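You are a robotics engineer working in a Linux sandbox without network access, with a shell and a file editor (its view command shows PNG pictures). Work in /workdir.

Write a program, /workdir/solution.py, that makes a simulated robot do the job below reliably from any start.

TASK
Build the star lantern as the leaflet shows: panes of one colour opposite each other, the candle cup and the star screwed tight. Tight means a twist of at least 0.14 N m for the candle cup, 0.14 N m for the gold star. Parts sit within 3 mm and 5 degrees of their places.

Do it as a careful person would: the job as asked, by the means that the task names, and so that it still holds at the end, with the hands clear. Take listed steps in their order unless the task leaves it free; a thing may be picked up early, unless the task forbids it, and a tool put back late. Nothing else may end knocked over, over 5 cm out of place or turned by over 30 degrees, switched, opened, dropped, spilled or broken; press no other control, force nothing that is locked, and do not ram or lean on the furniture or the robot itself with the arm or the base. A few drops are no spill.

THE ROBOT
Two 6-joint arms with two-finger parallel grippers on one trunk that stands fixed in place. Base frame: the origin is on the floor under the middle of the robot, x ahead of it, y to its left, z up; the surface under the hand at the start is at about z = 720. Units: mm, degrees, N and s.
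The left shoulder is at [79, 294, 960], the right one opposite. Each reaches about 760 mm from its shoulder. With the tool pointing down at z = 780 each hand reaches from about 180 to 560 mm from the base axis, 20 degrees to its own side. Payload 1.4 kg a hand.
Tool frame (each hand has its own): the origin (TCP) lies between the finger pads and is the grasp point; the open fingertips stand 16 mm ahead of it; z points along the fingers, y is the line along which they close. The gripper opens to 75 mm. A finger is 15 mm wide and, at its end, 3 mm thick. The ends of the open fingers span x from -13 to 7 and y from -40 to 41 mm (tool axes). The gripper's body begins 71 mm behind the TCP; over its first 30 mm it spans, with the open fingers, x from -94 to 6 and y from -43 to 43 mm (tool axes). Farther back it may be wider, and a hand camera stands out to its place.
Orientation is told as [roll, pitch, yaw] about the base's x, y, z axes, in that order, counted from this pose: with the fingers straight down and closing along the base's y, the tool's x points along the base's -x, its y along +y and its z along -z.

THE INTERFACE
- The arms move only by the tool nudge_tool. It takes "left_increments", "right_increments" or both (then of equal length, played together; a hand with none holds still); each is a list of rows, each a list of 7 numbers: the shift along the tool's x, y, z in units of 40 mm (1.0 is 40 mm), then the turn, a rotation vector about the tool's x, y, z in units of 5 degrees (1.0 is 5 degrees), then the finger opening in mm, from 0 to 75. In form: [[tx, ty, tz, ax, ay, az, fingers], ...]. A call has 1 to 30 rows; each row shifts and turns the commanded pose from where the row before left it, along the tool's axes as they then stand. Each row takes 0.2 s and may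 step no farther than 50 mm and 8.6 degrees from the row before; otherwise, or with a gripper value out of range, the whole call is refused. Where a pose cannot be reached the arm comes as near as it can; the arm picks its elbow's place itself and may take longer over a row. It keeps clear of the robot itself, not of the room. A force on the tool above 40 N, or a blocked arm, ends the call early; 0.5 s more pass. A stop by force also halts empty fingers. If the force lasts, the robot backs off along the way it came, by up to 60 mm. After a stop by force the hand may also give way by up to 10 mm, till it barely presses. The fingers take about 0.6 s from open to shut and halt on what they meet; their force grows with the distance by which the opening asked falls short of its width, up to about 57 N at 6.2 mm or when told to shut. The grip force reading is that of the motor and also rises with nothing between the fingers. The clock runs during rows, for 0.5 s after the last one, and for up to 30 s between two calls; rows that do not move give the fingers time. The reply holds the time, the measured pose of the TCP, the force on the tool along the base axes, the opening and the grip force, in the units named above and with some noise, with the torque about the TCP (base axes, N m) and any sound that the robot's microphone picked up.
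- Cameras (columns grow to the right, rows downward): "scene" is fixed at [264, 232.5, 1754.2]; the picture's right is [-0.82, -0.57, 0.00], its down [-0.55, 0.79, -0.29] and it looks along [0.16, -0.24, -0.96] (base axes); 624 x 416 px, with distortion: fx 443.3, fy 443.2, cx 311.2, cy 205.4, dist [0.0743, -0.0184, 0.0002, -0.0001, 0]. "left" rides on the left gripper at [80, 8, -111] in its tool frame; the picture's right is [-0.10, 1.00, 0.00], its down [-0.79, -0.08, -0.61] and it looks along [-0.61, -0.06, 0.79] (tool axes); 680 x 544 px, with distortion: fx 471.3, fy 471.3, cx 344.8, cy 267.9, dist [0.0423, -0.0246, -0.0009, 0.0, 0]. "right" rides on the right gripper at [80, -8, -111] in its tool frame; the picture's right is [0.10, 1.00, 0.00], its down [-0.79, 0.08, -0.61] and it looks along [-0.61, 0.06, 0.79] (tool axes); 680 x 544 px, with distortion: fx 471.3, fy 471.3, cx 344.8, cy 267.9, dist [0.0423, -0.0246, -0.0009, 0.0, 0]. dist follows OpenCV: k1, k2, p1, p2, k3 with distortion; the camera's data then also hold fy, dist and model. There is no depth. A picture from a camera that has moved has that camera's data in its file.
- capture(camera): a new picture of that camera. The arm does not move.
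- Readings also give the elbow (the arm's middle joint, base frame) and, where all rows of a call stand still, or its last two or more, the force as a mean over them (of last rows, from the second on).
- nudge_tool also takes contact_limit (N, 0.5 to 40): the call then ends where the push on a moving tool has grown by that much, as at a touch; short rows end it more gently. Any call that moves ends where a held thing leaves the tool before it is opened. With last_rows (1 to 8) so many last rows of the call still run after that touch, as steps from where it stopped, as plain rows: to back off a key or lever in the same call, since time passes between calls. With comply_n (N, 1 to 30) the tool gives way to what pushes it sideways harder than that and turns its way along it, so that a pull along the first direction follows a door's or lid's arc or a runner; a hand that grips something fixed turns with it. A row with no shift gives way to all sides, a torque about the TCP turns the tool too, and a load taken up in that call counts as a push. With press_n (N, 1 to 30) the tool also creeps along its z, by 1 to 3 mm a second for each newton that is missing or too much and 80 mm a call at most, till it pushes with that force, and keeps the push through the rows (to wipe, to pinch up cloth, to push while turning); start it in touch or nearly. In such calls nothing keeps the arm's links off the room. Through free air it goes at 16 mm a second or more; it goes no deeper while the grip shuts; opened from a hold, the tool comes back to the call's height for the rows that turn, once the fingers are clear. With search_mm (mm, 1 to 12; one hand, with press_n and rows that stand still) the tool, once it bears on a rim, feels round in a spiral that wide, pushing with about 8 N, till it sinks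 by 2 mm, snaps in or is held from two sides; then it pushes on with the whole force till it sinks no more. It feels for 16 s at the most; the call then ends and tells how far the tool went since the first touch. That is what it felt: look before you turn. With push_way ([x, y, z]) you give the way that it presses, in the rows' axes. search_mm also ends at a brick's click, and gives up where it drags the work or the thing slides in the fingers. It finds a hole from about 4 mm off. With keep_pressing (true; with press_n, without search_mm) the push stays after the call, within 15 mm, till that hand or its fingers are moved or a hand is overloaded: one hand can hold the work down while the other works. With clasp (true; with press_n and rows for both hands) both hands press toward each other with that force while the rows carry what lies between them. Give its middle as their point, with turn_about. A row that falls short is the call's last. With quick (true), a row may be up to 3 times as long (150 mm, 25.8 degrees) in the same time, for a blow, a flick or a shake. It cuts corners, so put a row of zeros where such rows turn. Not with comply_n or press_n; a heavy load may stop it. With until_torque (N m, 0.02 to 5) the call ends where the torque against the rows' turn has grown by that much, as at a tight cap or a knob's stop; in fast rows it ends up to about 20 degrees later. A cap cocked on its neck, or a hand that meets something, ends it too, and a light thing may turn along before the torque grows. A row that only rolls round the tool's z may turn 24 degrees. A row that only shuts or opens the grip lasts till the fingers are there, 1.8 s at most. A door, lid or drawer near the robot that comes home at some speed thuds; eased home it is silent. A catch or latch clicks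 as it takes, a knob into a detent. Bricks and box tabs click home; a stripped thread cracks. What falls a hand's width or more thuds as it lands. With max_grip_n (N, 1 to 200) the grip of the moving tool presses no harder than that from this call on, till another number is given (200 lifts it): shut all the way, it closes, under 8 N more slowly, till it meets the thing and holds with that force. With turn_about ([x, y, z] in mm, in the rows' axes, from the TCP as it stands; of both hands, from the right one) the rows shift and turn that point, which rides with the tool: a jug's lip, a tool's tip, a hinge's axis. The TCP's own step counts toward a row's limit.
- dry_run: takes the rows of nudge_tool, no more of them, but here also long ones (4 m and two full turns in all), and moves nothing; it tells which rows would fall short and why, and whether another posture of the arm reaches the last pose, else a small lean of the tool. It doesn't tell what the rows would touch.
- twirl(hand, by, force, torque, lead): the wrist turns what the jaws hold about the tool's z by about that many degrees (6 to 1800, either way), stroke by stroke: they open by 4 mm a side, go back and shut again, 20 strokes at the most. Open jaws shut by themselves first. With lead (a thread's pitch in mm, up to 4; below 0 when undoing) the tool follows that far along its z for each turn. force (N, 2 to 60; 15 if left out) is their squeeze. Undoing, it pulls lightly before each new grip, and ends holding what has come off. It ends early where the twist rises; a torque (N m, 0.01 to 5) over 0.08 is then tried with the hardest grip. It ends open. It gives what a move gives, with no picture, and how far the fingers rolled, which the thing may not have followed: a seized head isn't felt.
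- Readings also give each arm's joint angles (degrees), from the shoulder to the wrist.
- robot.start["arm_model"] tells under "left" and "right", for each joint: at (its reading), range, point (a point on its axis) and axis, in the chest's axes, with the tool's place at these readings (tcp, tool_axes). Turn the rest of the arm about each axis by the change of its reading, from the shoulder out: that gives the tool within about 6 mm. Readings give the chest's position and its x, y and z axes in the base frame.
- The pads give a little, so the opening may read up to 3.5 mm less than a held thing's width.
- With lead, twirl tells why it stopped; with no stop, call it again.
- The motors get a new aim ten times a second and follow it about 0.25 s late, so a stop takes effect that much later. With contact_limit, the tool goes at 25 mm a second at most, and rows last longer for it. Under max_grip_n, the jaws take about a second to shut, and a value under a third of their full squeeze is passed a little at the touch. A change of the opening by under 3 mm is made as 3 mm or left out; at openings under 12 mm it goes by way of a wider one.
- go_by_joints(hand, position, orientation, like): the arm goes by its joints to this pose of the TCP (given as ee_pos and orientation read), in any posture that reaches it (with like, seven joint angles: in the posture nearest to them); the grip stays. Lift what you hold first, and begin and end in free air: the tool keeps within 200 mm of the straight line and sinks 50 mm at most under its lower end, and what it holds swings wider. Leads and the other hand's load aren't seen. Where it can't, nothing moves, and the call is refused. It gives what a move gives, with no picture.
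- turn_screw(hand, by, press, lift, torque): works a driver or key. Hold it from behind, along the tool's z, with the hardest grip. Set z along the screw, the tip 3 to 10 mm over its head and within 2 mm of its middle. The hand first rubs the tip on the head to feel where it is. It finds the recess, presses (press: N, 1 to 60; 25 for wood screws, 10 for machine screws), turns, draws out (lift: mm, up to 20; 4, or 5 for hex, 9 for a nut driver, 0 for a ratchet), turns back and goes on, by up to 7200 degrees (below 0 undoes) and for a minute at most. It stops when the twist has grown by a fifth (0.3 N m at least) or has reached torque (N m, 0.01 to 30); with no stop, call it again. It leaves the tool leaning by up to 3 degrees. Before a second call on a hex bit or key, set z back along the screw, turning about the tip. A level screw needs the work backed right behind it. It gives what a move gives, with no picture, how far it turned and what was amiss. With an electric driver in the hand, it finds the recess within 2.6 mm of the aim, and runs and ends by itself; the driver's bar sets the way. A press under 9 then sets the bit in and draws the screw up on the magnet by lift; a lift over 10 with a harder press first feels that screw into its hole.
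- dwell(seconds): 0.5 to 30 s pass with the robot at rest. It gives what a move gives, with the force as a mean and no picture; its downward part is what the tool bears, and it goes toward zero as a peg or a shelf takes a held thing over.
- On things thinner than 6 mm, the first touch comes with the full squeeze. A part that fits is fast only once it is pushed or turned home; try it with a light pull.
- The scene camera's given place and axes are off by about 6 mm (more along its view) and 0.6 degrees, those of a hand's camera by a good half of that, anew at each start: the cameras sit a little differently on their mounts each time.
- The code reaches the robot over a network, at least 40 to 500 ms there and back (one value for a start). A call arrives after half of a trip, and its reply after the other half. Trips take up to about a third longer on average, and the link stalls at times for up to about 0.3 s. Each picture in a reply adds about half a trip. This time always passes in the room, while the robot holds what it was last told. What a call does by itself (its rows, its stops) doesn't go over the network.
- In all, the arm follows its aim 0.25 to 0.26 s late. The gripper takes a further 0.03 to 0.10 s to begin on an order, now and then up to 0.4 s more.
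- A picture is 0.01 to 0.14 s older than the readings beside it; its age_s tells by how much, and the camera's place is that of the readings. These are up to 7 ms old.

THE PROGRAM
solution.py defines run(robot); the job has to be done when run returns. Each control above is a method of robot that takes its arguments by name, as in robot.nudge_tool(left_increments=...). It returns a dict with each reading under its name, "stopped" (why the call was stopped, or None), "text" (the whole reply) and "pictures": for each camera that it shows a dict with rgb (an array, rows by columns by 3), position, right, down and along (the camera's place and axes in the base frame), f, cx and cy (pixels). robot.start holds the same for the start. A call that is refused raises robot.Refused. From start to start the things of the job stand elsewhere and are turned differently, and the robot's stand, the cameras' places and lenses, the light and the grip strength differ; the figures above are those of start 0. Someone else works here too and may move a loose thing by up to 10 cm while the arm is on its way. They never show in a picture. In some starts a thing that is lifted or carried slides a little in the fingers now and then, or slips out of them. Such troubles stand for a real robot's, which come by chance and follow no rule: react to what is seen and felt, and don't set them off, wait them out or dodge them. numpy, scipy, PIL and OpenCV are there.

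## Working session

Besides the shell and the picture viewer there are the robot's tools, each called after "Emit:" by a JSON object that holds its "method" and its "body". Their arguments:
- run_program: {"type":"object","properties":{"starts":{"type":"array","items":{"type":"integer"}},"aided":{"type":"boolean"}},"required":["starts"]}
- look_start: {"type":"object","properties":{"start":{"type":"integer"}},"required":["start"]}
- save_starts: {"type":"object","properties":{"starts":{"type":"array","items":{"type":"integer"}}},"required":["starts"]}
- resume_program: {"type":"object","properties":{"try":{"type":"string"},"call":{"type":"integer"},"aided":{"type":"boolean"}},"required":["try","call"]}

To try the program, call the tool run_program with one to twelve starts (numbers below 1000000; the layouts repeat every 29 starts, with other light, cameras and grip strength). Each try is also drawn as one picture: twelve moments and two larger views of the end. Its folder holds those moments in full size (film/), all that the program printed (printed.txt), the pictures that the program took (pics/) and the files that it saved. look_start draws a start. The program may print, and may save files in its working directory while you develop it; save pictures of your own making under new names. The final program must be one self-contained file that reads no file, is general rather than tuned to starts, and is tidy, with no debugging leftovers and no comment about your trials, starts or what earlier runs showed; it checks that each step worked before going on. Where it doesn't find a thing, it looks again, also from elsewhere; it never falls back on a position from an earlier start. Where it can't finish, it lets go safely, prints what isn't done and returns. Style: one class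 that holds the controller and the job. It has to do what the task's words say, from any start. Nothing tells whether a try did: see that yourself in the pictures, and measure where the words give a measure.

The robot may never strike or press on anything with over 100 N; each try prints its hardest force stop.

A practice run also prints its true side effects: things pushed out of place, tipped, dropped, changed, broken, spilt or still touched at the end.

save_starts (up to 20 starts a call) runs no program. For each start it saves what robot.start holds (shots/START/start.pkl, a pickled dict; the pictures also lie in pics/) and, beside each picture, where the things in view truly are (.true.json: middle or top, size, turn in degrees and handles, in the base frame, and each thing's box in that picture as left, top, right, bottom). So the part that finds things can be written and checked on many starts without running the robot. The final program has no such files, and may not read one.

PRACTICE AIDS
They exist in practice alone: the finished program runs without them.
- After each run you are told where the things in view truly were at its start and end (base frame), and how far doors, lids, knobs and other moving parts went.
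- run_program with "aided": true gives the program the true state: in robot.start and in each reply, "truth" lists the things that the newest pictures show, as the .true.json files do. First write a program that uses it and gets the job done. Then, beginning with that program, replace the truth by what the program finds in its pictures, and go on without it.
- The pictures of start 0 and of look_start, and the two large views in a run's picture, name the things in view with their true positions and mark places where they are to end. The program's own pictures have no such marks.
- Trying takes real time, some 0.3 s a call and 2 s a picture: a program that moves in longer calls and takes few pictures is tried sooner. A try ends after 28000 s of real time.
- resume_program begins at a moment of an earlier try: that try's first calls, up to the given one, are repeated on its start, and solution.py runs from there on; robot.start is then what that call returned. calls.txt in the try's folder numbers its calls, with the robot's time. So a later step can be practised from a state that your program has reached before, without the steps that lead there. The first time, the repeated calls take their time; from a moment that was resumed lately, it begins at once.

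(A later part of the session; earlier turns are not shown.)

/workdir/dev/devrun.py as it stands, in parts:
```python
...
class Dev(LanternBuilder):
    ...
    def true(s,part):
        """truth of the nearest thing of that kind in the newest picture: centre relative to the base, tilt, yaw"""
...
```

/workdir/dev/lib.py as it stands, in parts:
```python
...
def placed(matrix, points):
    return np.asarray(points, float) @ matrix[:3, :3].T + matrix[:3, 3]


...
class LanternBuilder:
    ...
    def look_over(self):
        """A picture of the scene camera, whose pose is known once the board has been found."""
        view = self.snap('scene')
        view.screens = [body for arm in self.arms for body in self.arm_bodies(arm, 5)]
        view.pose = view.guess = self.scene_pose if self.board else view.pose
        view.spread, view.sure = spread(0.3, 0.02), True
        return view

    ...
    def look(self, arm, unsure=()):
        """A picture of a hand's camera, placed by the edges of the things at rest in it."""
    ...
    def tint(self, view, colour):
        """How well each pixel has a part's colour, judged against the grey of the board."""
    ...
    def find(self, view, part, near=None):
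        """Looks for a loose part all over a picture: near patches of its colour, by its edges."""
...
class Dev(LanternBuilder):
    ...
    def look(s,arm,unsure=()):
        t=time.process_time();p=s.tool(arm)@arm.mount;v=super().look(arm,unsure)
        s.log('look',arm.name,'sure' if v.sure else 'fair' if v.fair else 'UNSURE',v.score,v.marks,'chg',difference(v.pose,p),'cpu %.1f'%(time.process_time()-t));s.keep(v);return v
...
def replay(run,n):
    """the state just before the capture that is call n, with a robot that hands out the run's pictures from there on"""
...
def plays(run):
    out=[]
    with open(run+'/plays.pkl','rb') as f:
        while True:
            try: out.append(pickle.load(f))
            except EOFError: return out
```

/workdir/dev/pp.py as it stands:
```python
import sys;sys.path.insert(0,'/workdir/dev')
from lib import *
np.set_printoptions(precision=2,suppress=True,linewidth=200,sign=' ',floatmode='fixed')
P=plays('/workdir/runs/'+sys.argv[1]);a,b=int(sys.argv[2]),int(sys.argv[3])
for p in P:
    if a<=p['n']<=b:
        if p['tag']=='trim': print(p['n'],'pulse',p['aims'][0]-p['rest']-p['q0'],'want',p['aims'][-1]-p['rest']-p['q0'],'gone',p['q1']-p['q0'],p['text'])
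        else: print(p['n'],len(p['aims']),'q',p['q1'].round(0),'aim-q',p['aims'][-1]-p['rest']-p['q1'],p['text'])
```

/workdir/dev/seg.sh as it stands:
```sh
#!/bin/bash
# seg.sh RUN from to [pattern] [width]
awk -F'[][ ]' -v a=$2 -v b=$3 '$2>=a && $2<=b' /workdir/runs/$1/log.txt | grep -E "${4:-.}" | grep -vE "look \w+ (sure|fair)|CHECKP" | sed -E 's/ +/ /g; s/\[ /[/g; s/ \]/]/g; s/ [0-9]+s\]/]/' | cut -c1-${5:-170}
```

```bash
cd /workdir; dev/seg.sh 031_start26 100 150 "." 130 | cut -c1-150; python dev/pp.py 031_start26 108 118 | cut -c1-200;  grep -a "look" runs/031_start26/log.txt | awk '{n=substr($1,2)+0; if(n>=116&&n<=150)print}' | cut -c1-50; cat src/c_vision.py
```

```text
[102] measure post 0.83 245 chg [1.93 0.26 0.48 0.54 -0.02 0.06] vague 0.55 true [-0.9 -0.2 -1.1] t90 y30.0
[102] PLAN post right 2.73 grip [0. 7.88 113.39] tilt 80 berth h0 lean0 cpu 1
[107] measure post 0.85 306 chg [-1.41 0.68 0.26 -0.5 0.47 -0.08] vague 0.51 true [0.6 -0.8 -1.6] t90 y30.0
[112] trim True 2 [1.07 1.02 -4.2 0.04 0.2 -0.01] -> [-0.28 -0.14 -0.89 0.45 0.61 0.17]
[114] STOP nudge_tool stopped in row 7 (right hand): the held thing left the tool; the commanded pose is now the measured one
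[116] REPORT the post has slipped out of the hand; trying again
[147] REPORT the post is not to be found; trying again
108 9 q [  6.00  58.00 -17.00 -37.00   9.00 -63.00] aim-q [ 0.10  0.76 -0.80  0.27  0.06 -0.05] 
110 pulse [ 1.07  2.34  0.00 -1.62  0.00 -1.60] want [ 0.12  0.44  0.00 -0.59  0.00 -0.41] gone [ 0.21  0.26  0.01 -0.88  0.00 -0.49] 
111 pulse [ 0.00  0.00  1.12  0.00 -1.62  0.00] want [ 0.00  0.00  0.26  0.00 -0.30  0.00] gone [ 0.06 -0.02  0.19  0.00 -0.41  0.00] 
112 3 q [  6.00  58.00 -17.00 -38.00   8.00 -64.00] aim-q [-0.06  0.02  0.07 -0.10  0.12  0.00] 
113 8 q [  6.00  55.00 -18.00 -33.00   8.00 -64.00] aim-q [-0.01 -0.48 -0.05 -0.02 -0.00  0.01] 
115 1 q [  6.00  55.00 -18.00 -33.00   8.00 -64.00] aim-q [ 0.00 -0.09 -0.02  0.04  0.14 -0.00] 
117 4 q [ 38.00 -12.00  14.00 -28.00  -0.00   0.00] aim-q [ 0.02  0.04 -0.10 -0.03  0.15 -0.05] 
[126 284s] look right sure 0.83 374 chg [-0.14  4.
[129 293s] look right sure 0.63 737 chg [-0.65  1.
[132 306s] look left sure 0.87 692 chg [ 2.49 -2.9
[135 315s] look right sure 0.61 680 chg [ 1.17  2.
[138 324s] look left sure 0.72 575 chg [ 1.94  2.2
[141 335s] look right sure 0.79 265 chg [ 0.61  0.
[144 347s] look left sure 0.87 513 chg [-1.62 -2.9
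[147 356s] look right sure 0.73 648 chg [ 0.13  0.

    # ---------------------------------------------------------------- fitting models to pictures

    @staticmethod
    def view_of(picture, name):
        left, _, right = np.linalg.svd(np.array([picture['right'], picture['down'], picture['along']]).T)
        image = np.asarray(picture['rgb'], np.float32)
        return Record(name=name, image=image, size=np.array(image.shape[1::-1]), maps=None, screens=[],
                      focal=np.array([picture['f'], picture.get('fy', picture['f'])]),
                      centre=np.array([picture['cx'], picture['cy']]),
                      dist=np.array(picture.get('dist', [0.0] * 5), float),
                      pose=pose(picture['position'], left @ right))

    @staticmethod
    def project(view, points):
        local = (points - view.pose[:3, 3]) @ view.pose[:3, :3]
        depth = np.maximum(local[..., 2], 1.0)
        x, y = local[..., 0] / depth, local[..., 1] / depth
        k1, k2, p1, p2 = view.dist[:4]
        r2 = np.minimum(x * x + y * y, 2.0)
        gain = 1 + r2 * (k1 + r2 * k2)
        return np.stack([x * gain + 2 * p1 * x * y + p2 * (r2 + 2 * x * x),
                         y * gain + 2 * p2 * x * y + p1 * (r2 + 2 * y * y)], -1) * view.focal + view.centre

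    @staticmethod
    def at_height(view, pixels, height):
        """Where the rays through some pixels meet a level plane."""
        lens = np.c_[np.r_[np.diag(view.focal), [[0, 0]]], np.r_[view.centre, 1]]
        flat = cv2.undistortPoints(np.array(pixels, float).reshape(-1, 1, 2), lens, view.dist).reshape(-1, 2)
        rays = np.c_[flat, np.ones(len(flat))] @ view.pose[:3, :3].T
        return view.pose[:3, 3] + rays * (height - view.pose[2, 3]) / np.minimum(rays[:, 2:], -1e-3)

    def visible(self, view, points, bodies):
        """Which points lie in the picture with no body in front of them."""
        eye, along = view.pose[:3, 3], view.pose[:3, 2]
        pixels = self.project(view, points)
        shown = ((points - eye) @ along > 20) & (pixels > 4).all(1) & (pixels < view.size - 5).all(1)
        planes, boxes = solids_of([*view.screens, *bodies])
        corners, depths = self.project(view, boxes), (boxes - eye) @ along
        margin = np.where(depths.min(1) < 10, 1e6, 8 * view.focal[0] / depths.min(1).clip(10))[:, None]
        low, high = corners.min(1) - margin, corners.max(1) + margin
        u, v = pixels[:, :1], pixels[:, 1:]
        point, solid = np.nonzero((u > low[:, 0]) & (u < high[:, 0]) & (v > low[:, 1]) & (v < high[:, 1])
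                                  & shown[:, None] & (depths.max(1) > 0))
        room = (planes[..., 3] - 0.4 - planes[..., :3] @ eye)[solid]
        rate = np.einsum('nkd,nd->nk', planes[solid, :, :3], points[point] - eye) + 1e-9
        reach = room / rate
        hidden = np.where(rate < 0, reach, 0).max(1, initial=0) < np.where(rate > 0, reach, 1).min(1, initial=1)
        shown[point[hidden]] = False
        return shown

    @staticmethod
    def edge_marks(view, body, spacing):
        """Points along a body's edges, with the edges' directions, in the body's frame."""
        eye = placed(inverse(body.pose), view.pose[:3, 3])
        edges = [body.shape.edges]
        for radius, foot, top in body.shape.rods:
            sides = np.arctan2(eye[1], eye[0]) + np.array([-1, 1]) * np.arccos(radius / max(np.hypot(*eye[:2]), radius))
            edges.append([[(radius * np.cos(a), radius * np.sin(a), z) for z in (foot, top)] for a in sides])
        edges = np.concatenate(edges)
        along, sight = edges[:, 1] - edges[:, 0], edges.mean(1) - eye
        across = along - unit(sight) * (along * unit(sight)).sum(1, keepdims=True)
        length = np.linalg.norm(across, axis=1) / np.linalg.norm(sight, axis=1) * view.focal[0]
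        counts = np.clip(np.round(length / spacing), 1, 60).astype(int)
        index = np.repeat(np.arange(len(edges)), counts)
        share = (np.arange(len(index)) - np.repeat(np.cumsum(counts) - counts, counts) + 0.7) / (counts[index] + 0.4)
        return edges[index, 0] + share[:, None] * along[index], unit(along)[index]

    def outlines(self, view, bodies, others, spacing=5.0):
        """For each body, those of its edge marks that the view can see."""
        marks = [self.edge_marks(view, body, spacing) for body in bodies]
        points = np.concatenate([placed(body.pose, mark[0]) for body, mark in zip(bodies, marks)])
        shown = np.split(self.visible(view, points, [*bodies, *others]), np.cumsum([len(mark[0]) for mark in marks]))
        return [(mark[0][seen], mark[1][seen]) for mark, seen in zip(marks, shown)]

    def traced(self, view, body, marks):
        """World points, pixels and picture normals of a body's outline at its present pose."""
        points = placed(body.pose, marks[0])
        pixels = self.project(view, points)
        tangents = unit(self.project(view, placed(body.pose, marks[0] + marks[1])) - pixels)
        return points, pixels, tangents[:, ::-1] * [-1, 1]

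    @staticmethod
    def nearest_edges(view, pixels, normals, width):
        """How far along each normal the likeliest picture edge lies, and how distinct it is."""
        steps = np.arange(-int(5 * width) - 5, int(5 * width) + 6) / 2
        tangents = normals[:, ::-1] * [-1, 1]
        profile = 0
        for side in (-1.5, 0, 1.5):
            grid = (pixels + side * tangents)[:, None] + steps[:, None] * normals[:, None]
            profile = profile + cv2.remap(view.image, grid.astype(np.float32), None, cv2.INTER_LINEAR,
                                          borderMode=cv2.BORDER_REPLICATE) / 3
        slope = np.linalg.norm(profile[:, 4:] - profile[:, :-4], axis=2)
        before, here, after = slope[:, :-2], slope[:, 1:-1], slope[:, 2:]
        contrast = here / (np.linalg.norm(profile[:, 3:-3], axis=2) + 60) * ((here > before) & (here >= after))
        best = (np.minimum(contrast, 0.2) * np.exp(-0.5 * (steps[3:-3] / width) ** 2)).argmax(1)
        pick = np.arange(len(best)), best
        fraction = (before - after)[pick] / np.minimum((before - 2 * here + after)[pick], -1e-6)
        return steps[3:-3][best] + 0.25 * np.clip(fraction, -1, 1), np.clip((contrast[pick] - 0.015) / 0.06, 0, 1)

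    def solve(self, matches, free, width, rounds=2):
        """Moves the free cameras and bodies so that matched points land on their picture edges."""
        slots = {id(item): slice(6 * n, 6 * n + 6) for n, item in enumerate(free)}
        for _ in range(rounds):
            normal, pull = np.zeros((6 * len(free),) * 2), np.zeros(6 * len(free))
            for item in free:
                slot, firmness = slots[id(item)], np.linalg.inv(item.spread)
                normal[slot, slot], pull[slot] = firmness, firmness @ difference(item.guess, item.pose)
            for view, body, own, goals, normals, weights in matches:
                points = placed(body.pose, own)
                misses = ((goals - self.project(view, points)) * normals).sum(1)
                local = (points - view.pose[:3, 3]) @ view.pose[:3, :3]
                slope = np.c_[normals, -(normals * local[:, :2]).sum(1) / local[:, 2]] * view.focal[0] / local[:, 2:]
                slope = slope @ view.pose[:3, :3].T
                jacobian = np.zeros((len(own), len(pull)))
                for item, sign in ((view, -1), (body, 1), (getattr(body, 'carrier', None), 1)):
                    if id(item) in slots:
                        lever = np.radians(np.cross(points - item.pose[:3, 3], slope))
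                        jacobian[:, slots[id(item)]] = sign * np.c_[slope, lever]
                weights = weights / (1 + (2 * misses / width) ** 2) / max(width, 1)
                normal += jacobian.T @ (jacobian * weights[:, None])
                pull += jacobian.T @ (misses * weights)
            doubt = np.linalg.inv(normal)
            for item in free:
                slot, before = slots[id(item)], item.pose
                item.pose, item.doubt = moved(item.pose, (doubt @ pull)[slot]), doubt[slot, slot]
                for rider in getattr(item, 'riders', ()):
                    rider.pose, rider.guess = item.pose @ inverse(before) @ np.array([rider.pose, rider.guess])

    def matched(self, view, body, marks, width):
        """Pairs a body's marks with the picture edges within about some width."""
        _, pixels, normals = self.traced(view, body, marks)
        offsets, weights = self.nearest_edges(view, pixels, normals, width)
        return view, body, marks[0], pixels + offsets[:, None] * normals, normals, weights

    def fit(self, views, bodies, free, others=(), widths=(3, 2, 1.4, 1, 0.8)):
        """Refines poses by their edges. Each view and body is told how many marks it has and what share fits."""
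        pairs = [(view, body) for view in views for body in bodies]
        for number, width in enumerate(widths):
            if number in (0, 2):
                marks = [mark for view in views for mark in self.outlines(view, bodies, others)]
            matches = [self.matched(view, body, mark, width) for (view, body), mark in zip(pairs, marks) if len(mark[0])]
            self.solve(matches, free, width)
        for item in [*views, *bodies]:
            item.marks = item.hits = 0
        for view, body, own, goals, normals, weights in matches:
            misses = ((goals - self.project(view, placed(body.pose, own))) * normals).sum(1)
            for item in (view, body):
                item.marks += len(own)
                item.hits += (weights * np.exp(-(misses / 0.9) ** 2)).sum()
        for item in [*views, *bodies]:
            item.score = item.hits / (item.marks + 5)

    @staticmethod
    def edge_maps(view):
        """For eight directions, how near each pixel is to an edge of that direction."""
        if view.maps is None:
            view.scale = 1 if view.name == 'scene' else 2
            image = cv2.GaussianBlur(view.image, (0, 0), 0.5 * view.scale + 0.1)
            light = np.linalg.norm(image, axis=2) + 60
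            across, down = cv2.Sobel(image, -1, 1, 0) / 8, cv2.Sobel(image, -1, 0, 1) / 8
            xx, yy, xy = [(a * b).sum(2) / light ** 2 for a, b in ((across, across), (down, down), (across, down))]
            size = np.sqrt(xx + yy)
            ridge = size > 0.7 * cv2.dilate(size, np.ones((3, 3), np.uint8))
            strength = np.clip((size - 0.006) / 0.025, 0, 1) * ridge
            angle = np.arctan2(2 * xy, xx - yy) * 4 / np.pi
            maps = []
            for direction in range(8):
                layer = strength * np.clip(2.4 - 2 * np.abs((angle - direction + 4) % 8 - 4), 0, 1)
                layer = cv2.dilate(layer, np.ones((2 * view.scale - 1,) * 2, np.uint8))[::view.scale, ::view.scale]
                layer = cv2.GaussianBlur(layer, (0, 0), 0.7)
                maps.append(layer - 0.5 * cv2.blur(layer, (13, 13)))
            view.maps = np.array(maps, np.float32)
        return view.maps

    def search(self, view, bodies, item, starts, radius, others=(), keep=1, fixed=True):
        """Slides the outline over the picture from each starting pose of a camera or body. Gives the best poses."""
        maps = self.edge_maps(view)
        span = int(np.ceil(radius / view.scale))
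        windows = sliding_window_view(np.pad(maps, ((0, 0), (span, span), (span, span))), (2 * span + 1,) * 2, (1, 2))
        penalty = 1 - 0.2 * (np.hypot(*np.mgrid[-span:span + 1, -span:span + 1]) / span) ** 2
        origin, guess, found, marks = item.pose, item.guess, [], None
        for start in starts:
            item.pose = start
            if marks is None or item is not view:
                marks = self.outlines(view, bodies, others, 3.0 * view.scale)
                stride = 1 + sum(len(mark[0]) for mark in marks) // 400
                marks = [(points[::stride], along[::stride]) for points, along in marks]
            traces = [self.traced(view, body, mark) for body, mark in zip(bodies, marks)]
            pixels, normals = (np.concatenate([trace[n] for trace in traces]) for n in (1, 2))
            if len(pixels) < 8:
                continue
            cells = np.clip(np.round(pixels / view.scale).astype(int), 0, np.array(maps.shape[:0:-1]) - 1)
            directions = np.round(np.arctan2(normals[:, 1], normals[:, 0]) * 8 / np.pi).astype(int) % 8
            total = sum(windows[d, y, x] for d, (x, y) in zip(directions, cells)) * penalty / (len(cells) + 10)
            for _ in range(keep):
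                _, best, _, cell = cv2.minMaxLoc(total)
                found.append((best, start, marks, traces, (np.array(cell) - span) * view.scale))
                cv2.circle(total, cell, 2, -1.0, -1)
        poses = []
        for _, start, marks, traces, shift in sorted(found, key=lambda entry: -entry[0])[:keep]:
            item.pose = start
            item.guess = guess if fixed else start
            self.solve([(view, body, mark[0], trace[1] + shift, np.tile(axis, (len(mark[0]), 1)), np.ones(len(mark[0])))
                        for body, mark, trace in zip(bodies, marks, traces) for axis in np.eye(2)], [item], 8 + radius / 4)
            poses.append(item.pose)
        item.pose = origin
        return poses

    def match(self, view, bodies, item, starts, radius, others=(), keep=3):
        """Searches for a camera's or body's pose in one picture, refines the candidates and keeps the best."""
        best = (0.0, 0, item.pose, item.spread)
        for candidate in self.search(view, bodies, item, starts, radius, others, keep):
            item.pose = candidate
            self.fit([view], bodies, [item], others, (7, 4.5, 3, 2, 1.3, 0.8))
            if item.score > best[0]:
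                best = item.score, item.marks, item.pose, item.doubt
        item.score, item.marks, item.pose, item.doubt = best
        return item.score
```

```bash
cd /workdir; python dev/sv.py 031_start26 107,126,129,135 0 400 4; python - <<'E'
import sys;sys.path.insert(0,'/workdir/dev')
from lib import *
np.set_printoptions(precision=1,suppress=True,linewidth=220)
for p in plays('/workdir/runs/031_start26'):
    if 107<=p['n']<=116: print(p['n'],p['w'],p['F'],p['text'][:200])
E
```

```text
107 36.0 [1.8, 0.0, 0.0] 
108 36.0 [-5.5, -0.2, 0.3] 
110 36.0 [-2.4, -0.3, -1.2] 
111 36.0 [-3.4, -0.2, -0.2] 
112 19.0 [-5.4, -1.4, 0.2] 
113 0.0 [-4.7, -0.8, -0.7] 
115 36.0 [2.0, -0.7, -0.1] 
```

View /workdir/tmp/m.png

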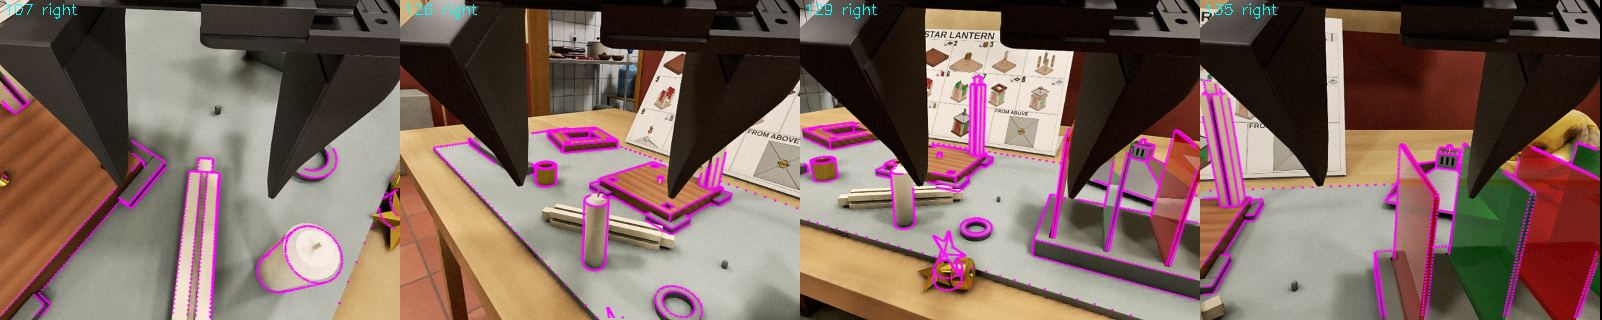

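```bash
cd /workdir; grep -a "held thing" runs/*/log.txt | cut -c1-120; cat > tmp/f1.py <<'E'
import sys;sys.path.insert(0,'/workdir/dev')
from lib import *
np.set_printoptions(precision=2,suppress=True,linewidth=220)
run='/workdir/runs/031_start26'
import glob;print(sorted(glob.glob(run+'/ck/012*'))[:8])
ims=[]
for n,cam in((122,'scene'),(126,'right'),(129,'right')):
    L=replay(run,n);part=[p for p in L.posts if p.pose is None][0]
    v=L.look_over() if cam=='scene' else L.look(L.arms[1])
    so=L.settle_on
    def s2(*a):
        r=so(*a);print('  peak',a[2][0][:3,3],r[0],part.score,None if r[1] is None else placed(r[1],78*Z));return r
    L.settle_on=s2
    print(n,L.find(v,part),part.merit)
    t=L.tint(v,'post');ims.append(cv2.resize(np.r_[v.image[...,::-1],np.dstack([t]*3)*255].astype(np.uint8),(400,600)))
cv2.imwrite('/workdir/tmp/m.png',np.hstack(ims))
E
python tmp/f1.py
```

```text
runs/020_start0/log.txt:[235 609s] STOP nudge_tool stopped in row 6 (left hand): the held thing left the tool; the comma
runs/020_start1/log.txt:[489 1174s] STOP nudge_tool stopped in row 7 (right hand): the held thing left the tool; the com
runs/023_start0/log.txt:[815 1515s] STOP nudge_tool stopped in row 20 (left hand): the held thing left the tool; the com
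runs/023_start4/log.txt:[326 601s] STOP nudge_tool stopped in row 6 (right hand): the held thing left the tool; the comm
runs/031_start26/log.txt:[114 257s] STOP nudge_tool stopped in row 7 (right hand): the held thing left the tool; the com
['/workdir/runs/031_start26/ck/0120.pkl', '/workdir/runs/031_start26/ck/0121.pkl', '/workdir/runs/031_start26/ck/0125.pkl', '/workdir/runs/031_start26/ck/0128.pkl']
  peak [ 425.51 -111.62  739.18] 0.26981511987016676 0.5103039744666127 [ 411.09 -188.02  739.18]
  peak [ 708.82 -226.59  739.18] 0.1713677978967382 0.29292797697712264 [ 738.24 -320.85  739.2 ]
  peak [359.64 197.11 730.18] 0.22450808639162956 0.3687574933608451 [352.77 110.74 730.18]
  peak [ 359.5  -383.82  730.18] 0.22563501049466445 0.33452596260986367 [ 360.01 -457.29  730.18]
  peak [358.04 228.01 730.18] 0.2250860335623546 0.39250209966940275 [352.28 164.02 730.17]
122 False 0
look right sure 0.83 374 chg [-0.14  4.81 -0.26  0.43  0.33 -0.07] cpu 0.5
  peak [ 430.14 -189.    739.18] 0.11522957489347976 0.23176728697293486 [ 406.2  -250.84  739.81]
  peak [ 410.82 -142.08  739.18] 0.14161943898102639 0.23727540901778363 [ 405.99 -216.4   739.53]
  peak [ 432.76 -135.24  739.18] 0.20047861121258026 0.2255755408809318 [ 443.12 -194.93  739.17]
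  peak [ 408.25 -162.57  739.18] 0.13052341826854322 0.25183263580537657 [ 406.4  -241.5   738.02]
  peak [353.97 197.09 730.18] 0.1117521119458402 0.21063206227473394 [354.17 124.61 730.67]
126 False 0
look right sure 0.63 737 chg [-0.65  1.85  1.05  0.36  0.08 -0.7 ] cpu 0.5
  peak [ 399.67 -147.8   730.18] 0.16942510725689963 0.32409804110380136 [ 401.98 -212.91  733.24]
  peak [ 382.51 -160.84  730.18] 0.15004358236909152 0.2926269192849519 [ 383.99 -234.23  731.56]
  peak [ 416.28 -135.18  739.18] 0.16767765215901037 0.3107995530145435 [ 401.18 -216.95  733.97]
  peak [ 398.38 -195.33  730.18] 0.14998934351749948 0.26750149972895576 [ 403.62 -272.24  732.02]
  peak [ 362.69 -132.38  730.18] 0.1398659311339861 0.26514720302044387 [ 362.1  -216.21  729.41]
129 False 0
```

```bash
cd /workdir; for x in 020_start0:235 020_start1:489 023_start4:326; do r=${x%:*}; n=${x#*:}; echo == $r; grep -a -B5 -A3 "held thing" runs/$r/log.txt | cut -c1-140; done; echo; grep -a " grasp " runs/031*/log.txt runs/023*/log.txt | python -c "
import sys,re
for l in sys.stdin:
    v=[float(x) for x in re.findall(r'-?\d+\.\d*',l.split('chg')[1].split(']')[0])]
    if max(map(abs,v[:3]))>2.5 or max(map(abs,v[3:]))>2: print(l.strip()[5:140])
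"
```

```text
== 020_start0
[226 578s] look right sure 0.78 392 chg [-0.02 -0.22 -0.03 -0.    0.05 -0.02] cpu 0.6
[226 578s]   measure cup 0.72 171 chg [0.45 0.7  0.03 0.04 0.09 0.6 ] sd [0.21 0.11 0.09 0.2  0.19 0.1 ] true [ 0.5 -0.3 -0.5] t0 y-147.0
[226 578s]     vague 0.42
[226 578s] NOTE gap 0.44
[230 586s]   trim True 4 [-0.97  2.25 -1.56  0.4   0.01  0.54] -> [ 1.32 -0.02 -0.92  0.16 -0.42 -0.19]
[235 609s] STOP nudge_tool stopped in row 6 (left hand): the held thing left the tool; the commanded pose is now the measured one
[236 613s] NOTE stroke False 94.8 0.0 [-0.02, -0.04, -0.02]
[241 624s] look left sure 0.73 221 chg [ 1.25 -0.13  0.24 -0.06  0.01 -0.02] cpu 0.3
[242 624s] look right sure 0.8 398 chg [ 0.28 -0.13 -0.17  0.02  0.03  0.01] cpu 0.6
== 020_start1
[481 1156s] look right sure 0.69 468 chg [ 0.14  0.98 -0.08 -0.01  0.03  0.08] cpu 0.3
[481 1156s]   measure cup 0.65 215 chg [-0.19  0.2   0.03  0.08  0.    0.5 ] sd [0.11 0.22 0.06 0.19 0.2  0.1 ] true [-1.8 -1.4 -0.4] t0 y-7
[481 1156s]     vague 0.44
[481 1156s] NOTE gap 0.35
[486 1165s]   trim False 5 [-2.29  0.59 -2.74  0.    0.69  0.41] -> [-5.81 -2.87 -5.69 -1.15  1.62  0.32]
[489 1174s] STOP nudge_tool stopped in row 7 (right hand): the held thing left the tool; the commanded pose is now the measured one
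[490 1177s] NOTE stroke False 76.13 0.0 [0.01, -0.01, -0.04]
[495 1187s] look left sure 0.69 458 chg [ 0.56  0.14  0.12 -0.01  0.01  0.06] cpu 0.4
[496 1187s] look right sure 0.79 464 chg [ 0.56  0.36  0.12 -0.01  0.07  0.05] cpu 0.4
== 023_start4
[317 587s] look right sure 0.81 242 chg [-0.75  0.04  0.04  0.01 -0.07  0.01] cpu 0.3
[317 587s]   measure cup 0.63 152 chg [ 0.66  0.28 -0.1  -0.42  0.59  0.05] vague 0.66 true [ 0.7 -0.1 -0.3] t0 y-178.0
[317 587s] NOTE gap 850 1.29
[323 596s]   trim False 5 [-1.19 -4.61  1.53  0.18 -0.07 -0.01] -> [-6.12 -2.86 -9.54  1.42 -1.36  1.1 ]
[325 601s] NOTE chunk -2.5 0.14 0.38 [ 9.32  1.15 12.45 -0.66 -1.46 -0.64] [-7.7, -5.6, 6.0]
[326 601s] STOP nudge_tool stopped in row 6 (right hand): the held thing left the tool; the commanded pose is now the measured one
[327 604s] NOTE chunk -15.0 -0.03 0.38 [16.42 -3.42 17.28 -0.57 -3.38  0.35] [1.2, 1.4, -0.8]
[328 607s] NOTE chunk -27.5 0.09 0.37 [15.84 -2.01 14.31  1.13 -4.12 -1.6 ] [-6.9, -7.3, 5.0]
[329 610s] NOTE chunk -40.0 0.1 0.35 [16.77 -2.08 14.5   1.02 -4.17 -1.67] [-9.1, -8.5, 3.6]

031_start0/log.txt:[143 335s]   grasp 0.67 266 chg [ 2.54  1.12 -3.32 -0.28  2.1   0.59] w 19.2
031_start1/log.txt:[46 130s]   grasp 0.76 197 chg [ 0.44  0.8  -3.3  -0.11  0.61  0.49] w 19.1
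031_start1/log.txt:[134 338s]   grasp 0.71 244 chg [ 7.07  1.32 -4.93 -0.13  4.3   0.53] w 19.1
031_start1/log.txt:[323 703s]   grasp 0.64 286 chg [ 3.83 -0.    0.44  0.15  5.49 -0.03] w 29.3
031_start1/log.txt:[500 1155s]   grasp 0.72 125 chg [-2.53 -0.06 -2.95 -0.23  2.8   0.91] w 24.4
031_start11/log.txt:[42 118s]   grasp 0.65 160 chg [ 0.62  1.04 -2.75 -0.56  0.93  0.29] w 19.1
031_start11/log.txt:[167 372s]   grasp 0.77 257 chg [ 3.37 -0.67 -2.44 -0.91  1.72 -0.84] w 19.1
031_start11/log.txt:[250 541s]   grasp 0.62 184 chg [ 2.45  0.71 -5.53  1.04  3.88  0.37] w 19.1
031_start11/log.txt:[255 558s]   grasp 0.72 185 chg [-2.72 -0.6   1.38  0.73 -2.6  -0.2 ] w 19.1
031_start11/log.txt:[277 599s]   grasp 0.8 226 chg [ 2.75 -0.45 -1.3   1.2   0.84  0.59] w 19.1
031_start14/log.txt:[151 357s]   grasp 0.73 263 chg [ 3.99 -0.3  -3.21 -0.11  1.85 -0.39] w 19.1
031_start26/log.txt:[89 210s]   grasp 0.74 205 chg [ 2.72  0.12 -3.51  0.18  2.06  0.28] w 19.2
031_start26/log.txt:[94 222s]   grasp 0.73 205 chg [-1.76  0.02  2.71  0.08 -1.72  0.1 ] w 19.2
031_start3/log.txt:[42 114s]   grasp 0.75 257 chg [ 2.59  0.28 -2.98 -0.62  1.38 -0.37] w 19.2
031_start3/log.txt:[138 298s]   grasp 0.76 287 chg [ 3.15  1.54 -2.88 -1.07  0.59 -0.18] w 19.2
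031_start3/log.txt:[236 479s]   grasp 0.75 235 chg [ 1.41  0.45 -3.1  -0.55  0.6  -1.51] w 19.6
031_start3/log.txt:[421 842s]   grasp 0.77 89 chg [ 1.08 -0.45 -3.1  -0.29  0.82 -0.22] w 2.1
031_start4/log.txt:[45 117s]   grasp 0.78 207 chg [ 1.84  0.77 -4.87  0.06  1.42  0.53] w 19.0
031_start4/log.txt:[243 535s]   grasp 0.6 251 chg [ 2.61 -0.   -1.29 -1.55  0.38 -1.23] w 19.4
031_start4/log.txt:[248 545s]   grasp 0.77 247 chg [ 3.69  0.54  0.94 -0.42  1.33  0.21] w 19.4
031_start4/log.txt:[563 1180s]   grasp 0.66 112 chg [-1.89  0.08  1.44  0.32 -2.45 -0.59] w 23.9
031_start5/log.txt:[141 308s]   grasp 0.72 225 chg [ 3.41  0.85  0.36 -1.89  0.63 -0.4 ] w 19.4
031_start5/log.txt:[475 833s]   grasp 0.8 90 chg [-0.7  -0.41 10.87 -0.48 -5.07 -0.43] w 2.2
031_start5/log.txt:[662 1119s]   grasp 0.78 94 chg [ 0.58 -0.72 -2.57 -0.06  0.93 -0.33] w 1.9
031_start6/log.txt:[183 445s]   grasp 0.84 72 chg [ 2.73 -0.85 -2.45  0.36  1.73 -0.33] w 19.4
031_start6/log.txt:[234 567s]   grasp 0.86 86 chg [-1.11  0.15  2.73  0.22 -1.45  0.17] w 19.2
031_start6/log.txt:[413 933s]   grasp 0.83 96 chg [-0.78  0.22  6.37 -0.06 -2.81  0.21] w 1.9
031_start9/log.txt:[44 121s]   grasp 0.75 276 chg [ 2.38  0.42 -2.72 -0.54  1.46 -0.39] w 19.2
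031_start9/log.txt:[101 235s]   grasp 0.84 270 chg [ 3.07 -0.44 -1.85 -0.33  0.34 -1.28] w 19.4
031_start9/log.txt:[187 419s]   grasp 0.76 230 chg [ 0.02 -0.81 -2.58  0.19  0.58 -1.52] w 19.6
023_start0/log.txt:[827 1543s]   grasp 0.74 88 chg [ 0.32 -0.21 -3.48 -0.15  1.23 -0.12] w 1.9
023_start1/log.txt:[350 757s]   grasp 0.67 197 chg [-0.25  0.03 -3.71  0.24  0.49  0.14] w 19.1
023_start1/log.txt:[401 858s]   grasp 0.79 190 chg [ 2.87  1.42 -6.88 -0.25  2.19  0.59] w 19.1
023_start1/log.txt:[423 903s]   grasp 0.76 187 chg [ 3.44  0.46 -1.16  0.28  0.77  0.36] w 19.1
023_start1/log.txt:[463 988s]   grasp 0.64 251 chg [ 3.89  0.86 -0.42 -0.59  0.88 -0.06] w 19.1
023_start4/log.txt:[661 1165s]   grasp 0.8 198 chg [ 1.45  0.27 -3.33  0.1   1.48  0.27] w 19.4
023_start4/log.txt:[664 1172s]   grasp 0.75 198 chg [-1.52  0.07  3.05  0.07 -1.34 -0.03] w 19.4
023_start4/log.txt:[756 1324s]   grasp 0.65 222 chg [ 2.12 -0.41 -3.89 -1.16  2.52 -0.75] w 19.4
```

```bash
cd /workdir; dev/seg.sh 031_start1 415 500 "measure|PLAN|REPORT|grasp" 150 | cut -c1-150; echo;  dev/seg.sh 031_start4 509 565 "measure|PLAN|REPORT|grasp" 150 | cut -c1-150; echo; dev/seg.sh 031_start14 235 262 "measure|PLAN|REPORT|grasp" 150 | cut -c1-150; echo; dev/seg.sh 031_start6 158 170 "measure|PLAN|REPORT|grasp" 150 | cut -c1-150
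```

```text
[422] measure star 0.65 73 chg [-0.31 0.99 0.36 -2.06 4.5 0.9] vague 1.78 true [-8.3 -14.4 -7.8] t113 y-29.0
[422] PLAN star right 3.73 grip [2.5 -4.33 17.] tilt 90 berth h0 lean0 cpu 3
[431] measure star 0.22 160 chg [0.33 -0.56 0.41 1. 0.65 -0.07] vague 8.85 true [-8.5 -14. -7.7] t113 y-29.0
[431] REPORT the star is not where it was; trying again
[434] measure star 0.5 45 chg [-0.43 -0.18 0.16 -0.23 -0.44 0.26] vague 4.24 true [-28.7 2.8 3.6] t113 y-29.0
[438] measure star 0.63 18 chg [-0.09 0. 0. -0.01 -0.32 0.09] vague 8.29 true [-0.5 -8.6 -7.9] t113 y-29.0
[452] measure star 0.61 77 chg [-0.14 0.04 0.28 -0.22 1.56 0.46] vague 1.82 true [-8.9 -12.6 -6.7] t113 y-29.0
[452] PLAN star right 3.59 grip [2.5 -4.33 12.] tilt 90 berth h0 lean0 cpu 3
[459] measure star 0.26 158 chg [0.74 -0.53 -0.27 1.36 -0.45 -0.] vague 8.38 true [-9.7 -12.2 -5.9] t113 y-29.0
[459] REPORT the star is not where it was; trying again
[462] measure star 0.65 126 chg [-0.38 1.08 2.08 -2.12 -11.4 -1.95] vague 4.13 true [-1. 1.4 2.8] t113 y-29.0
[462] PLAN star right 2.25 grip [2.33 8.69 6.] tilt 90 via cpu 6
[466] measure star 0.8 198 chg [-2.28 0.56 4.88 1.07 -2.6 1.22] vague 1.58 true [0.3 0.8 -1.3] t113 y-29.0
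[475] grasp 0.81 227 chg [0.21 -0.25 0.26 -0.04 -0.5 1.12] w 24.4
[480] grasp 0.81 227 chg [-0.04 -0.02 0.12 -0.05 0.08 -0.05] w 24.4
[489] measure star 0.77 190 chg [2.66 -1.62 1.51 -8.25 7.39 0.81] vague 1.43 true [1.3 -0.8 -1.8] t105 y-134.0
[489] PLAN star right 3.75 grip [-2.29 -8.56 13.56] tilt 80 berth h0 lean0 cpu 3
[493] measure star 0.71 171 chg [1.5 -1.46 0.07 1.37 2.88 -0.18] vague 5.77 true [0.1 0.4 -3.3] t105 y-134.0
[500] grasp 0.72 125 chg [-2.53 -0.06 -2.95 -0.23 2.8 0.91] w 24.4

[512] measure star 0.42 80 chg [0.14 0.3 -0.14 0.21 -0.57 0.49] vague 1.73 true [18.2 0.9 0.5] t89 y110.0
[526] measure star 0.56 68 chg [-0.39 -1.69 -0.02 1.34 0.36 2.85] vague 1.54 true [7.1 18. 3.8] t89 y110.0
[526] PLAN star right 3.04 grip [2.29 -8.56 13.56] tilt 80 berth h0 lean0 cpu 2
[529] measure star 0.31 129 chg [0.08 0.02 0.39 -0.01 1.87 1.18] vague 8.01 true [6.9 17.5 4.1] t89 y110.0
[529] REPORT the star is not where it was; trying again
[536] measure star 0.52 59 chg [-0.07 -0.07 -0.02 0.07 -0.44 -0.87] vague 32.58 true [5.1 36.4 5.1] t89 y110.0
[536] PLAN star right 2.68 grip [-0. -8.46 2.92] tilt 110 via cpu 4
[539] measure star 0.2 101 chg [-0.16 -0.23 1.27 -0.72 1.92 -0.76] vague 8.52 true [5.4 37. 4.8] t89 y110.0
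[539] REPORT the star is not where it was; trying again
[542] measure star 0.54 82 chg [0.02 0.02 -0.02 1.04 -0.51 1.67] vague 3.01 true [1.4 -1. 4.3] t89 y110.0
[542] PLAN star left 2.68 grip [-2.29 -8.56 10.44] tilt 100 berth h0 lean0 cpu 2
[548] measure star 0.74 169 chg [-1.44 0.17 3.17 -5.1 -13.62 -1.78] vague 4.46 true [1.9 -0.2 -3.9] t89 y110.0
[548] REPORT the star has shifted; trying again
[548] PLAN star left 3.81 grip [-2.33 -8.69 12.] tilt 90 berth h0 lean0 cpu 2
[551] measure star 0.71 161 chg [0.39 -0.07 -1.54 -0.96 -0.74 -0.09] vague 4.29 true [1.5 -0.1 -2.6] t89 y110.0
[563] grasp 0.66 112 chg [-1.89 0.08 1.44 0.32 -2.45 -0.59] w 23.9

[259] measure frame 0.88 368 chg [-18.98 3.55 -0.47 -0.11 -0.08 0.64] vague 0.5 true [-1. 0.2 0.5] t0 y-1.0
[259] PLAN frame left 3.31 grip [0. 50. 20.] tilt 40 berth h0 lean0 cpu 0
[262] measure frame 0.79 374 chg [-1.2 -0.31 0.24 0.2 -0.22 0.05] vague 1.87 true [0.3 0.5 0.2] t0 y-1.0

[158] PLAN post right 3.85 grip [0. 0. 112.] tilt 50 berth h0 lean0 cpu 1
[165] measure post 0.15 133 chg [0.81 0. 0.21 -0.75 -0.5 0.05] vague 6.48 true [-11.1 9. 0.8] t12 y-90.0
[165] REPORT the post is not where it was; trying again
[168] measure post 0.62 312 chg [-1.76 2.47 0.06 -2.42 -3.9 0.24] vague 1.04 true [-3.9 4.3 1.2] t12 y-90.0
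[168] PLAN post right 3.94 grip [0. 0. 95.] tilt 40 berth h0 lean0 cpu 1
```

```bash
cd /workdir; for r in 1 4; do dev/seg.sh 031_start$r 611 790 "NOTE|measure" 130 | cut -c1-125 | awk '/gap|measure/{print; next} {c++; a[c]=$0} END{for(i=c-11;i<=c;i++)print a[i]}' | tail -26; done; python - <<'E'
import json
for t in json.load(open('/workdir/shots/0/pics/000_scene.true.json'))['things']: print(t['name'],t.get('size'),end='; ')
E
```

```text
[680] measure star 0.58 261 chg [-0.49 0.12 -0.06 -0.34 0.58 3.97] vague 1.24 true [0.7 0.9 0.4] t0 y47.0
[680] NOTE gap 500 2.1
[691] measure star 0.6 270 chg [0.31 -0.81 -0.61 -0.29 -0.67 1.03] vague 1.15 true [-0.3 0.5 1.] t0 y-52.0
[691] NOTE gap 600 1.45
[702] measure star 0.63 268 chg [-0.62 -1.04 -0.48 0.03 0.69 -15.76] vague 1.15 true [0. 0.5 1.5] t0 y-168.0
[702] NOTE gap 700 1.07
[721] measure star 0.57 248 chg [0.06 0.08 -0.31 -0.37 -0.47 14.77] vague 1.19 true [-1.8 -0.7 0.8] t0 y108.0
[721] NOTE gap 800 0.75
[738] measure star 0.64 266 chg [-0.38 -0.23 -0.27 -0.02 0.18 2.76] vague 1.13 true [-0.5 -0.5 1.] t0 y10.0
[738] NOTE gap 900 0.49
[755] measure star 0.57 245 chg [0.15 -0.16 -0.29 0.02 -0.16 17.69] vague 1.27 true [-0.6 -0.3 1.3] t0 y-71.0
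[755] NOTE gap 1000 0.2
[772] measure star 0.64 262 chg [-0.32 0.4 -0.13 0.24 0.57 6.22] vague 1.15 true [0.5 0.5 1.5] t0 y-166.0
[772] NOTE gap 1100 0.04
[760] NOTE chunk 32.5 0.16 0.37 [-1.93 0.54 -2.45 0.01 0.15 0.23] [6.9, 2.1, 2.3]
[761] NOTE chunk 20.0 0.13 0.35 [-1.15 1.42 -4.13 0.03 0.39 0.28] [-6.3, -4.3, 5.4]
[762] NOTE chunk 7.5 0.08 0.36 [-1.59 1.98 -3.64 -0.07 0.2 0.08] [-6.7, -4.7, 4.3]
[763] NOTE chunk -5.0 0.16 0.32 [-1.33 2.53 -3.31 -0.09 0.13 0.25] [-6.8, -5.2, 4.1]
[764] NOTE chunk -17.5 0.19 0.3 [-0.56 3.1 -2.57 -0.02 -0.09 0.59] [-7.4, -6.2, 3.9]
[765] NOTE chunk -30.0 0.2 0.35 [0.13 3.93 -1.02 0.3 -0.24 0.42] [-7.5, -7.2, 4.0]
[775] NOTE chunk 57.5 0.17 0.33 [0.74 0.8 -1.9 -0.47 -1.5 0.14] [8.2, 1.6, 0.5]
[776] NOTE chunk 45.0 0.24 0.34 [-2.56 3.04 -2.01 -0.65 -0.68 1.26] [7.3, 1.3, 2.3]
[777] NOTE chunk 32.5 0.37 0.37 [-2.48 2.95 -2.43 -0.62 -0.33 0.93] [6.0, 1.0, 1.6]
[778] NOTE chunk 20.0 0.25 0.35 [-1.42 4.24 -4.25 -0.29 0.39 0.75] [-6.2, -4.5, 4.8]
[779] NOTE chunk 7.5 0.4 0.36 [-0.72 4.53 -4.35 -0.42 0.7 1.3] [-7.0, -5.5, 3.8]
[780] NOTE chunk 3.5 0.47 0.32 [-1.99 4.9 -4.31 -0.2 0.32 1.19] [-6.5, -5.3, 3.9]
[684] measure star 0.67 280 chg [0.23 -0.33 -0.54 0.26 -0.37 1.65] vague 1.16 true [0.7 2. 0.7] t0 y-44.0
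[684] NOTE gap 500 1.72
[696] measure star 0.61 272 chg [-0.48 -0.01 -0.22 -0.14 0.75 2.69] vague 1.16 true [0.8 2. 0.9] t0 y-142.0
[696] NOTE gap 600 1.55
[707] measure star 0.6 256 chg [0.18 -0.54 -0.44 -0.12 -0.24 -0.36] vague 1.26 true [-0.3 1.5 1.3] t0 y119.0
[707] NOTE gap 700 1.15
[725] measure star 0.65 267 chg [-0.35 -0.09 -0.3 0.08 0.25 -6.77] vague 1.19 true [-0. 1.6 0.6] t0 y12.0
[725] NOTE gap 800 0.83
[742] measure star 0.6 245 chg [0.44 -0.65 -0.24 0.17 -0.59 15.12] vague 1.18 true [-1.3 1.3 0.9] t0 y-73.0
[742] NOTE gap 900 0.61
[759] measure star 0.64 266 chg [-0.76 0.26 -0.5 0.48 0.37 1.7] vague 1.15 true [-0.7 1.3 1.4] t0 y-171.0
[759] NOTE gap 1000 0.13
[776] measure star 0.6 251 chg [0.4 -0.11 0.19 -0.37 -0.44 22.38] vague 1.28 true [-0. 1.2 1.2] t0 y111.0
[776] NOTE gap 1100 0.33
[762] NOTE chunk 57.5 0.1 0.34 [0.31 0.38 -3.68 -0.84 -1.64 -0.03] [7.7, 0.0, 0.8]
[763] NOTE chunk 45.0 0.07 0.28 [-0.51 0.33 -4.1 -1.38 -0.96 -0.] [8.5, 1.0, 0.3]
[764] NOTE chunk 32.5 0.1 0.33 [-0.91 0.01 -4.46 -1.56 -0.73 0.14] [6.9, 1.7, 0.4]
[765] NOTE chunk 20.0 0.1 0.33 [-1.24 -0.12 -4.87 -1.84 -0.2 0.38] [7.3, 1.6, -0.2]
[766] NOTE chunk 7.5 0.13 0.34 [-1.09 1.35 -6.42 -1.97 0.37 0.87] [-4.1, -3.7, 3.8]
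[767] NOTE chunk -5.0 0.15 0.34 [-1.01 2.26 -5.08 -1.19 0.41 0.81] [-6.0, -4.3, 3.3]
[768] NOTE chunk -17.5 0.15 0.34 [-0.53 1.99 -5.87 -1.35 0.59 0.54] [-4.7, -5.1, 3.9]
[769] NOTE chunk -30.0 0.12 0.31 [-2.72 0.7 -4.67 -1.27 0.72 0.18] [-4.6, -5.6, 3.5]
[779] NOTE chunk 57.5 0.19 0.34 [-2.08 0.76 -1.28 0.06 0.52 0.18] [8.0, -0.6, 2.8]
[780] NOTE chunk 45.0 0.28 0.28 [-2.97 2.15 -1.94 0.2 0.68 0.85] [7.4, 0.7, 2.9]
[781] NOTE chunk 32.5 0.59 0.33 [-3.55 4.07 -1.44 1.17 1.09 1.36] [7.4, -0.6, 2.5]
[782] NOTE chunk 28.5 0.71 0.33 [-5.19 5.37 -0.61 1.57 0.96 2.01] [7.8, -0.7, 3.2]
short candle [22.0, 22.0, 72.0]; grooved post [20.0, 20.0, 156.0]; grooved post [20.0, 20.0, 156.0]; grooved post [20.0, 20.0, 156.0]; grooved post [20.0, 20.0, 156.0]; red pane [88.0, 3.0, 127.0]; green pane [88.0, 3.0, 127.0]; red pane [88.0, 3.0, 127.0]; green pane [88.0, 3.0, 127.0]; top frame [130.0, 130.0, 18.0]; tin roof [144.0, 144.0, 79.0]; candle cup [32.0, 32.0, 30.0]; gold star [42.0, 26.0, 55.0]; lantern board [840.0, 340.0, 29.0]; lantern base [130.0, 130.0, 27.0]; yellow t-shirt None; 
```

```bash
cd /workdir; dev/seg.sh 031_start11 277 540 "line|SWUNG|obs|trim" 120 | cut -c1-118 | sed 's/base \[.*//' | head -70
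```

```text
[291] trim True 4 [-0.12 -1.15 -3.11 -0.16 0.11 -0.15] -> [0.41 0.26 1.87 0.17 -0.16 -0.1]
[291] line False [-0.31 6.16 21.6 0.74 0.28 -0.2]
[293] obs [4.37 -1.19 3.67 -0.15 0.15 -1.79] 
[298] trim True 3 [-0.87 0.46 -0.63 -0.08 0.06 0.05] -> [-0.12 0.41 -0.79 -0.1 -0.21 0.21]
[298] line False [4.83 -1.11 3.68 -0.14 0.16 -1.86]
[300] obs [3.69 0.4 4.59 0.34 0.29 -1.59] 
[309] trim True 7 [-4.53 -0.41 -3.83 -0.14 0.68 0.16] -> [-0.66 0.23 -2.23 -0.06 -0.21 0.5]
[309] line False [4.02 0.31 4.58 0.34 0.29 -1.65]
[311] obs [-1.32 3.33 7.49 0.27 0.65 -2.13] 
[316] trim True 3 [-0.41 -1.62 -1.17 -0.21 -0.01 0.08] -> [-0.19 0.18 -0.73 0.17 -0.18 0.33]
[316] line False [-2.04 3.63 7.48 0.27 0.65 -2.12]
[318] obs [1.78 -1.42 6.54 -0.28 -2.59 5.04] 
[320] trim True 0 [0.82 0.31 1.28 -0.12 -0.15 0.05] -> [0.82 0.31 1.28 -0.12 -0.15 0.05]
[320] line False [1.97 -1.72 6.57 -0.26 -2.57 5.12]
[322] obs [0.15 2.1 2.9 0.05 0.07 -1.42] 
[324] trim True 0 [-0.02 0.23 -0.22 0.14 -0.09 0.01] -> [-0.02 0.23 -0.22 0.14 -0.09 0.01]
[324] line False [-0.02 2.3 2.91 0.06 0.07 -1.29]
[326] obs [1.52 -1.77 5.71 0.19 -0.74 0.57] 
[329] trim True 1 [0.85 1.34 1.43 0.12 -0.17 0.04] -> [0.28 0.6 1.01 -0.03 0.07 -0.18]
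[329] line False [1.58 -1.86 5.71 0.19 -0.74 0.52]
[337] obs [-1.22 3.1 20.93 0.22 0. 0.32] 
[339] trim True 0 [-0.51 -0.14 -1.26 -0.02 0.04 0.01] -> [-0.51 -0.14 -1.26 -0.02 0.04 0.01]
[339] line False [-1.27 3.17 20.93 0.22 0. 0.32]
[341] obs [4.79 -2.35 5.67 -0.11 -0.92 0.54] 
[348] trim True 5 [1.1 1.11 2.95 0.04 -0.1 0.1] -> [-0.48 -0.42 -0.06 -0.29 0.42 -0.08]
[348] line False [4.87 -2.47 5.66 -0.11 -0.93 0.5]
[350] obs [1.71 3.79 5.53 0.54 -1.22 -0.67] 
[353] trim True 1 [-3.39 -1.83 -4.05 -0.3 0.64 -0.11] -> [-0.56 0.21 -1.09 0.09 0.04 0.18]
[353] line False [1.56 3.83 5.53 0.55 -1.22 -0.64]
[355] obs [3.97 -2.79 5.45 -0.05 -0.29 0.39] 
[358] trim True 1 [-2.63 0.91 0.04 0.01 0.22 0.09] -> [0.02 -0.08 -0.04 -0.23 -0.46 0.29]
[358] line False [4.03 -2.79 5.46 -0.04 -0.29 0.37]
[360] obs [0.28 3.8 5.47 0.39 0.15 -0.91] 
[365] trim True 3 [-3.95 -1.45 -4.71 -0.1 0.51 0.02] -> [0.07 -0.01 1.13 0.17 0.13 -0.33]
[365] line False [0.22 3.85 5.46 0.38 0.16 -0.89]
[367] obs [0.39 -2.1 3.7 0.18 0.15 0.41] 
[377] trim False 8 [-2.59 -0.82 -0.49 -0.26 0.16 0.05] -> [-0.95 -0.97 -1.13 -0.31 -0.46 0.44]
[377] line False [0.4 -2.06 3.7 0.18 0.15 0.34]
[379] obs [3.53 3.47 6.03 0.13 -0.82 -0.43] 
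[382] trim True 1 [-4.48 -0.6 -4.42 0.05 0.79 0.16] -> [-0.97 -0.09 -2.02 0.12 -0.03 0.41]
[382] line False [3.4 3.51 6.02 0.13 -0.82 -0.39]
[390] obs [2.07 -0.8 22.75 0.34 -0.42 1.15] 
[393] trim True 1 [-1.88 -0.27 -0.56 -0.15 0.2 -0.04] -> [-0.46 -0.28 -0.56 -0.17 -0.24 0.19]
[393] line False [2.26 -0.82 22.75 0.34 -0.42 1.15]
[395] obs [2.15 2.87 5.25 0.19 -0.5 -0.37] 
[404] trim False 8 [-0.26 -2.39 -0.72 -0.08 0.01 0.32] -> [0. -1.03 -0.99 0.22 -0.42 0.88]
[404] line False [2.02 2.86 5.25 0.19 -0.51 -0.33]
[406] obs [1.39 1.32 5.86 -0.22 0.03 -1.15] 
[409] trim True 1 [-4. -0.91 -3.35 -0.03 0.39 0.02] -> [-0.17 -0.33 -1.41 0.03 -0.35 0.23]
[409] line False [1.31 1.29 5.86 -0.22 0.03 -1.13]
[411] obs [3.71 -0.42 7.27 0.3 -0.19 0.19] 
[419] trim True 6 [-2.37 -1.31 -0.25 -0.36 0.28 -0.15] -> [0.12 0.06 0.56 -0.1 -0.38 0.2]
[419] line False [3.89 -0.49 7.27 0.3 -0.19 0.15]
[421] obs [0.83 2.54 3.95 0.19 -0.17 -0.49] 
[427] trim True 4 [-4.93 -1.08 -5.17 -0.07 0.59 0.12] -> [-0.46 -0.27 -1.24 -0.01 -0.78 0.69]
[427] line False [0.77 2.57 3.95 0.19 -0.17 -0.49]
[429] obs [4.03 -1.9 5.61 0.06 0.28 -0.46] 
[432] trim True 1 [1.62 -0.04 2.23 -0.05 -0.22 0.01] -> [0.79 -0.06 2.16 -0.04 0.02 -0.11]
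[432] line False [4.09 -1.93 5.61 0.07 0.28 -0.48]
[434] obs [0.01 3.17 2.75 0.18 0.11 -0.34] 
[441] trim True 5 [-0.7 0.18 1.82 0.03 -0.02 0.11] -> [0.82 0.53 1.96 0.01 -0.52 0.4]
[441] line False [0.03 3.21 2.75 0.17 0.12 -0.33]
[449] obs [2.91 -2.74 23.96 -0.08 -0.85 0.61] 
[453] trim True 2 [-0.67 1.18 0.2 0.03 0.05 0.01] -> [-0.26 -0.1 -0.01 -0.24 0.17 -0.31]
[453] line False [2.64 -2.86 23.97 -0.07 -0.86 0.64]
[455] obs [0.52 4.16 4.73 0.56 -0.48 0.31] 
[464] trim False 8 [1.15 -4.14 -0.23 -0.47 0.01 -0.38] -> [-0.11 0.83 -0.26 -0.37 -0.52 0.61]
[464] line False [0.51 4.26 4.74 0.57 -0.48 0.32]
[466] obs [3.83 -3.85 4.86 0.49 -0.31 0.32] 
[473] trim True 5 [1.11 -0.02 2.21 -0.1 -0.17 -0.33] -> [0.77 -0.03 2.13 -0.1 -0.04 -0.38]
```

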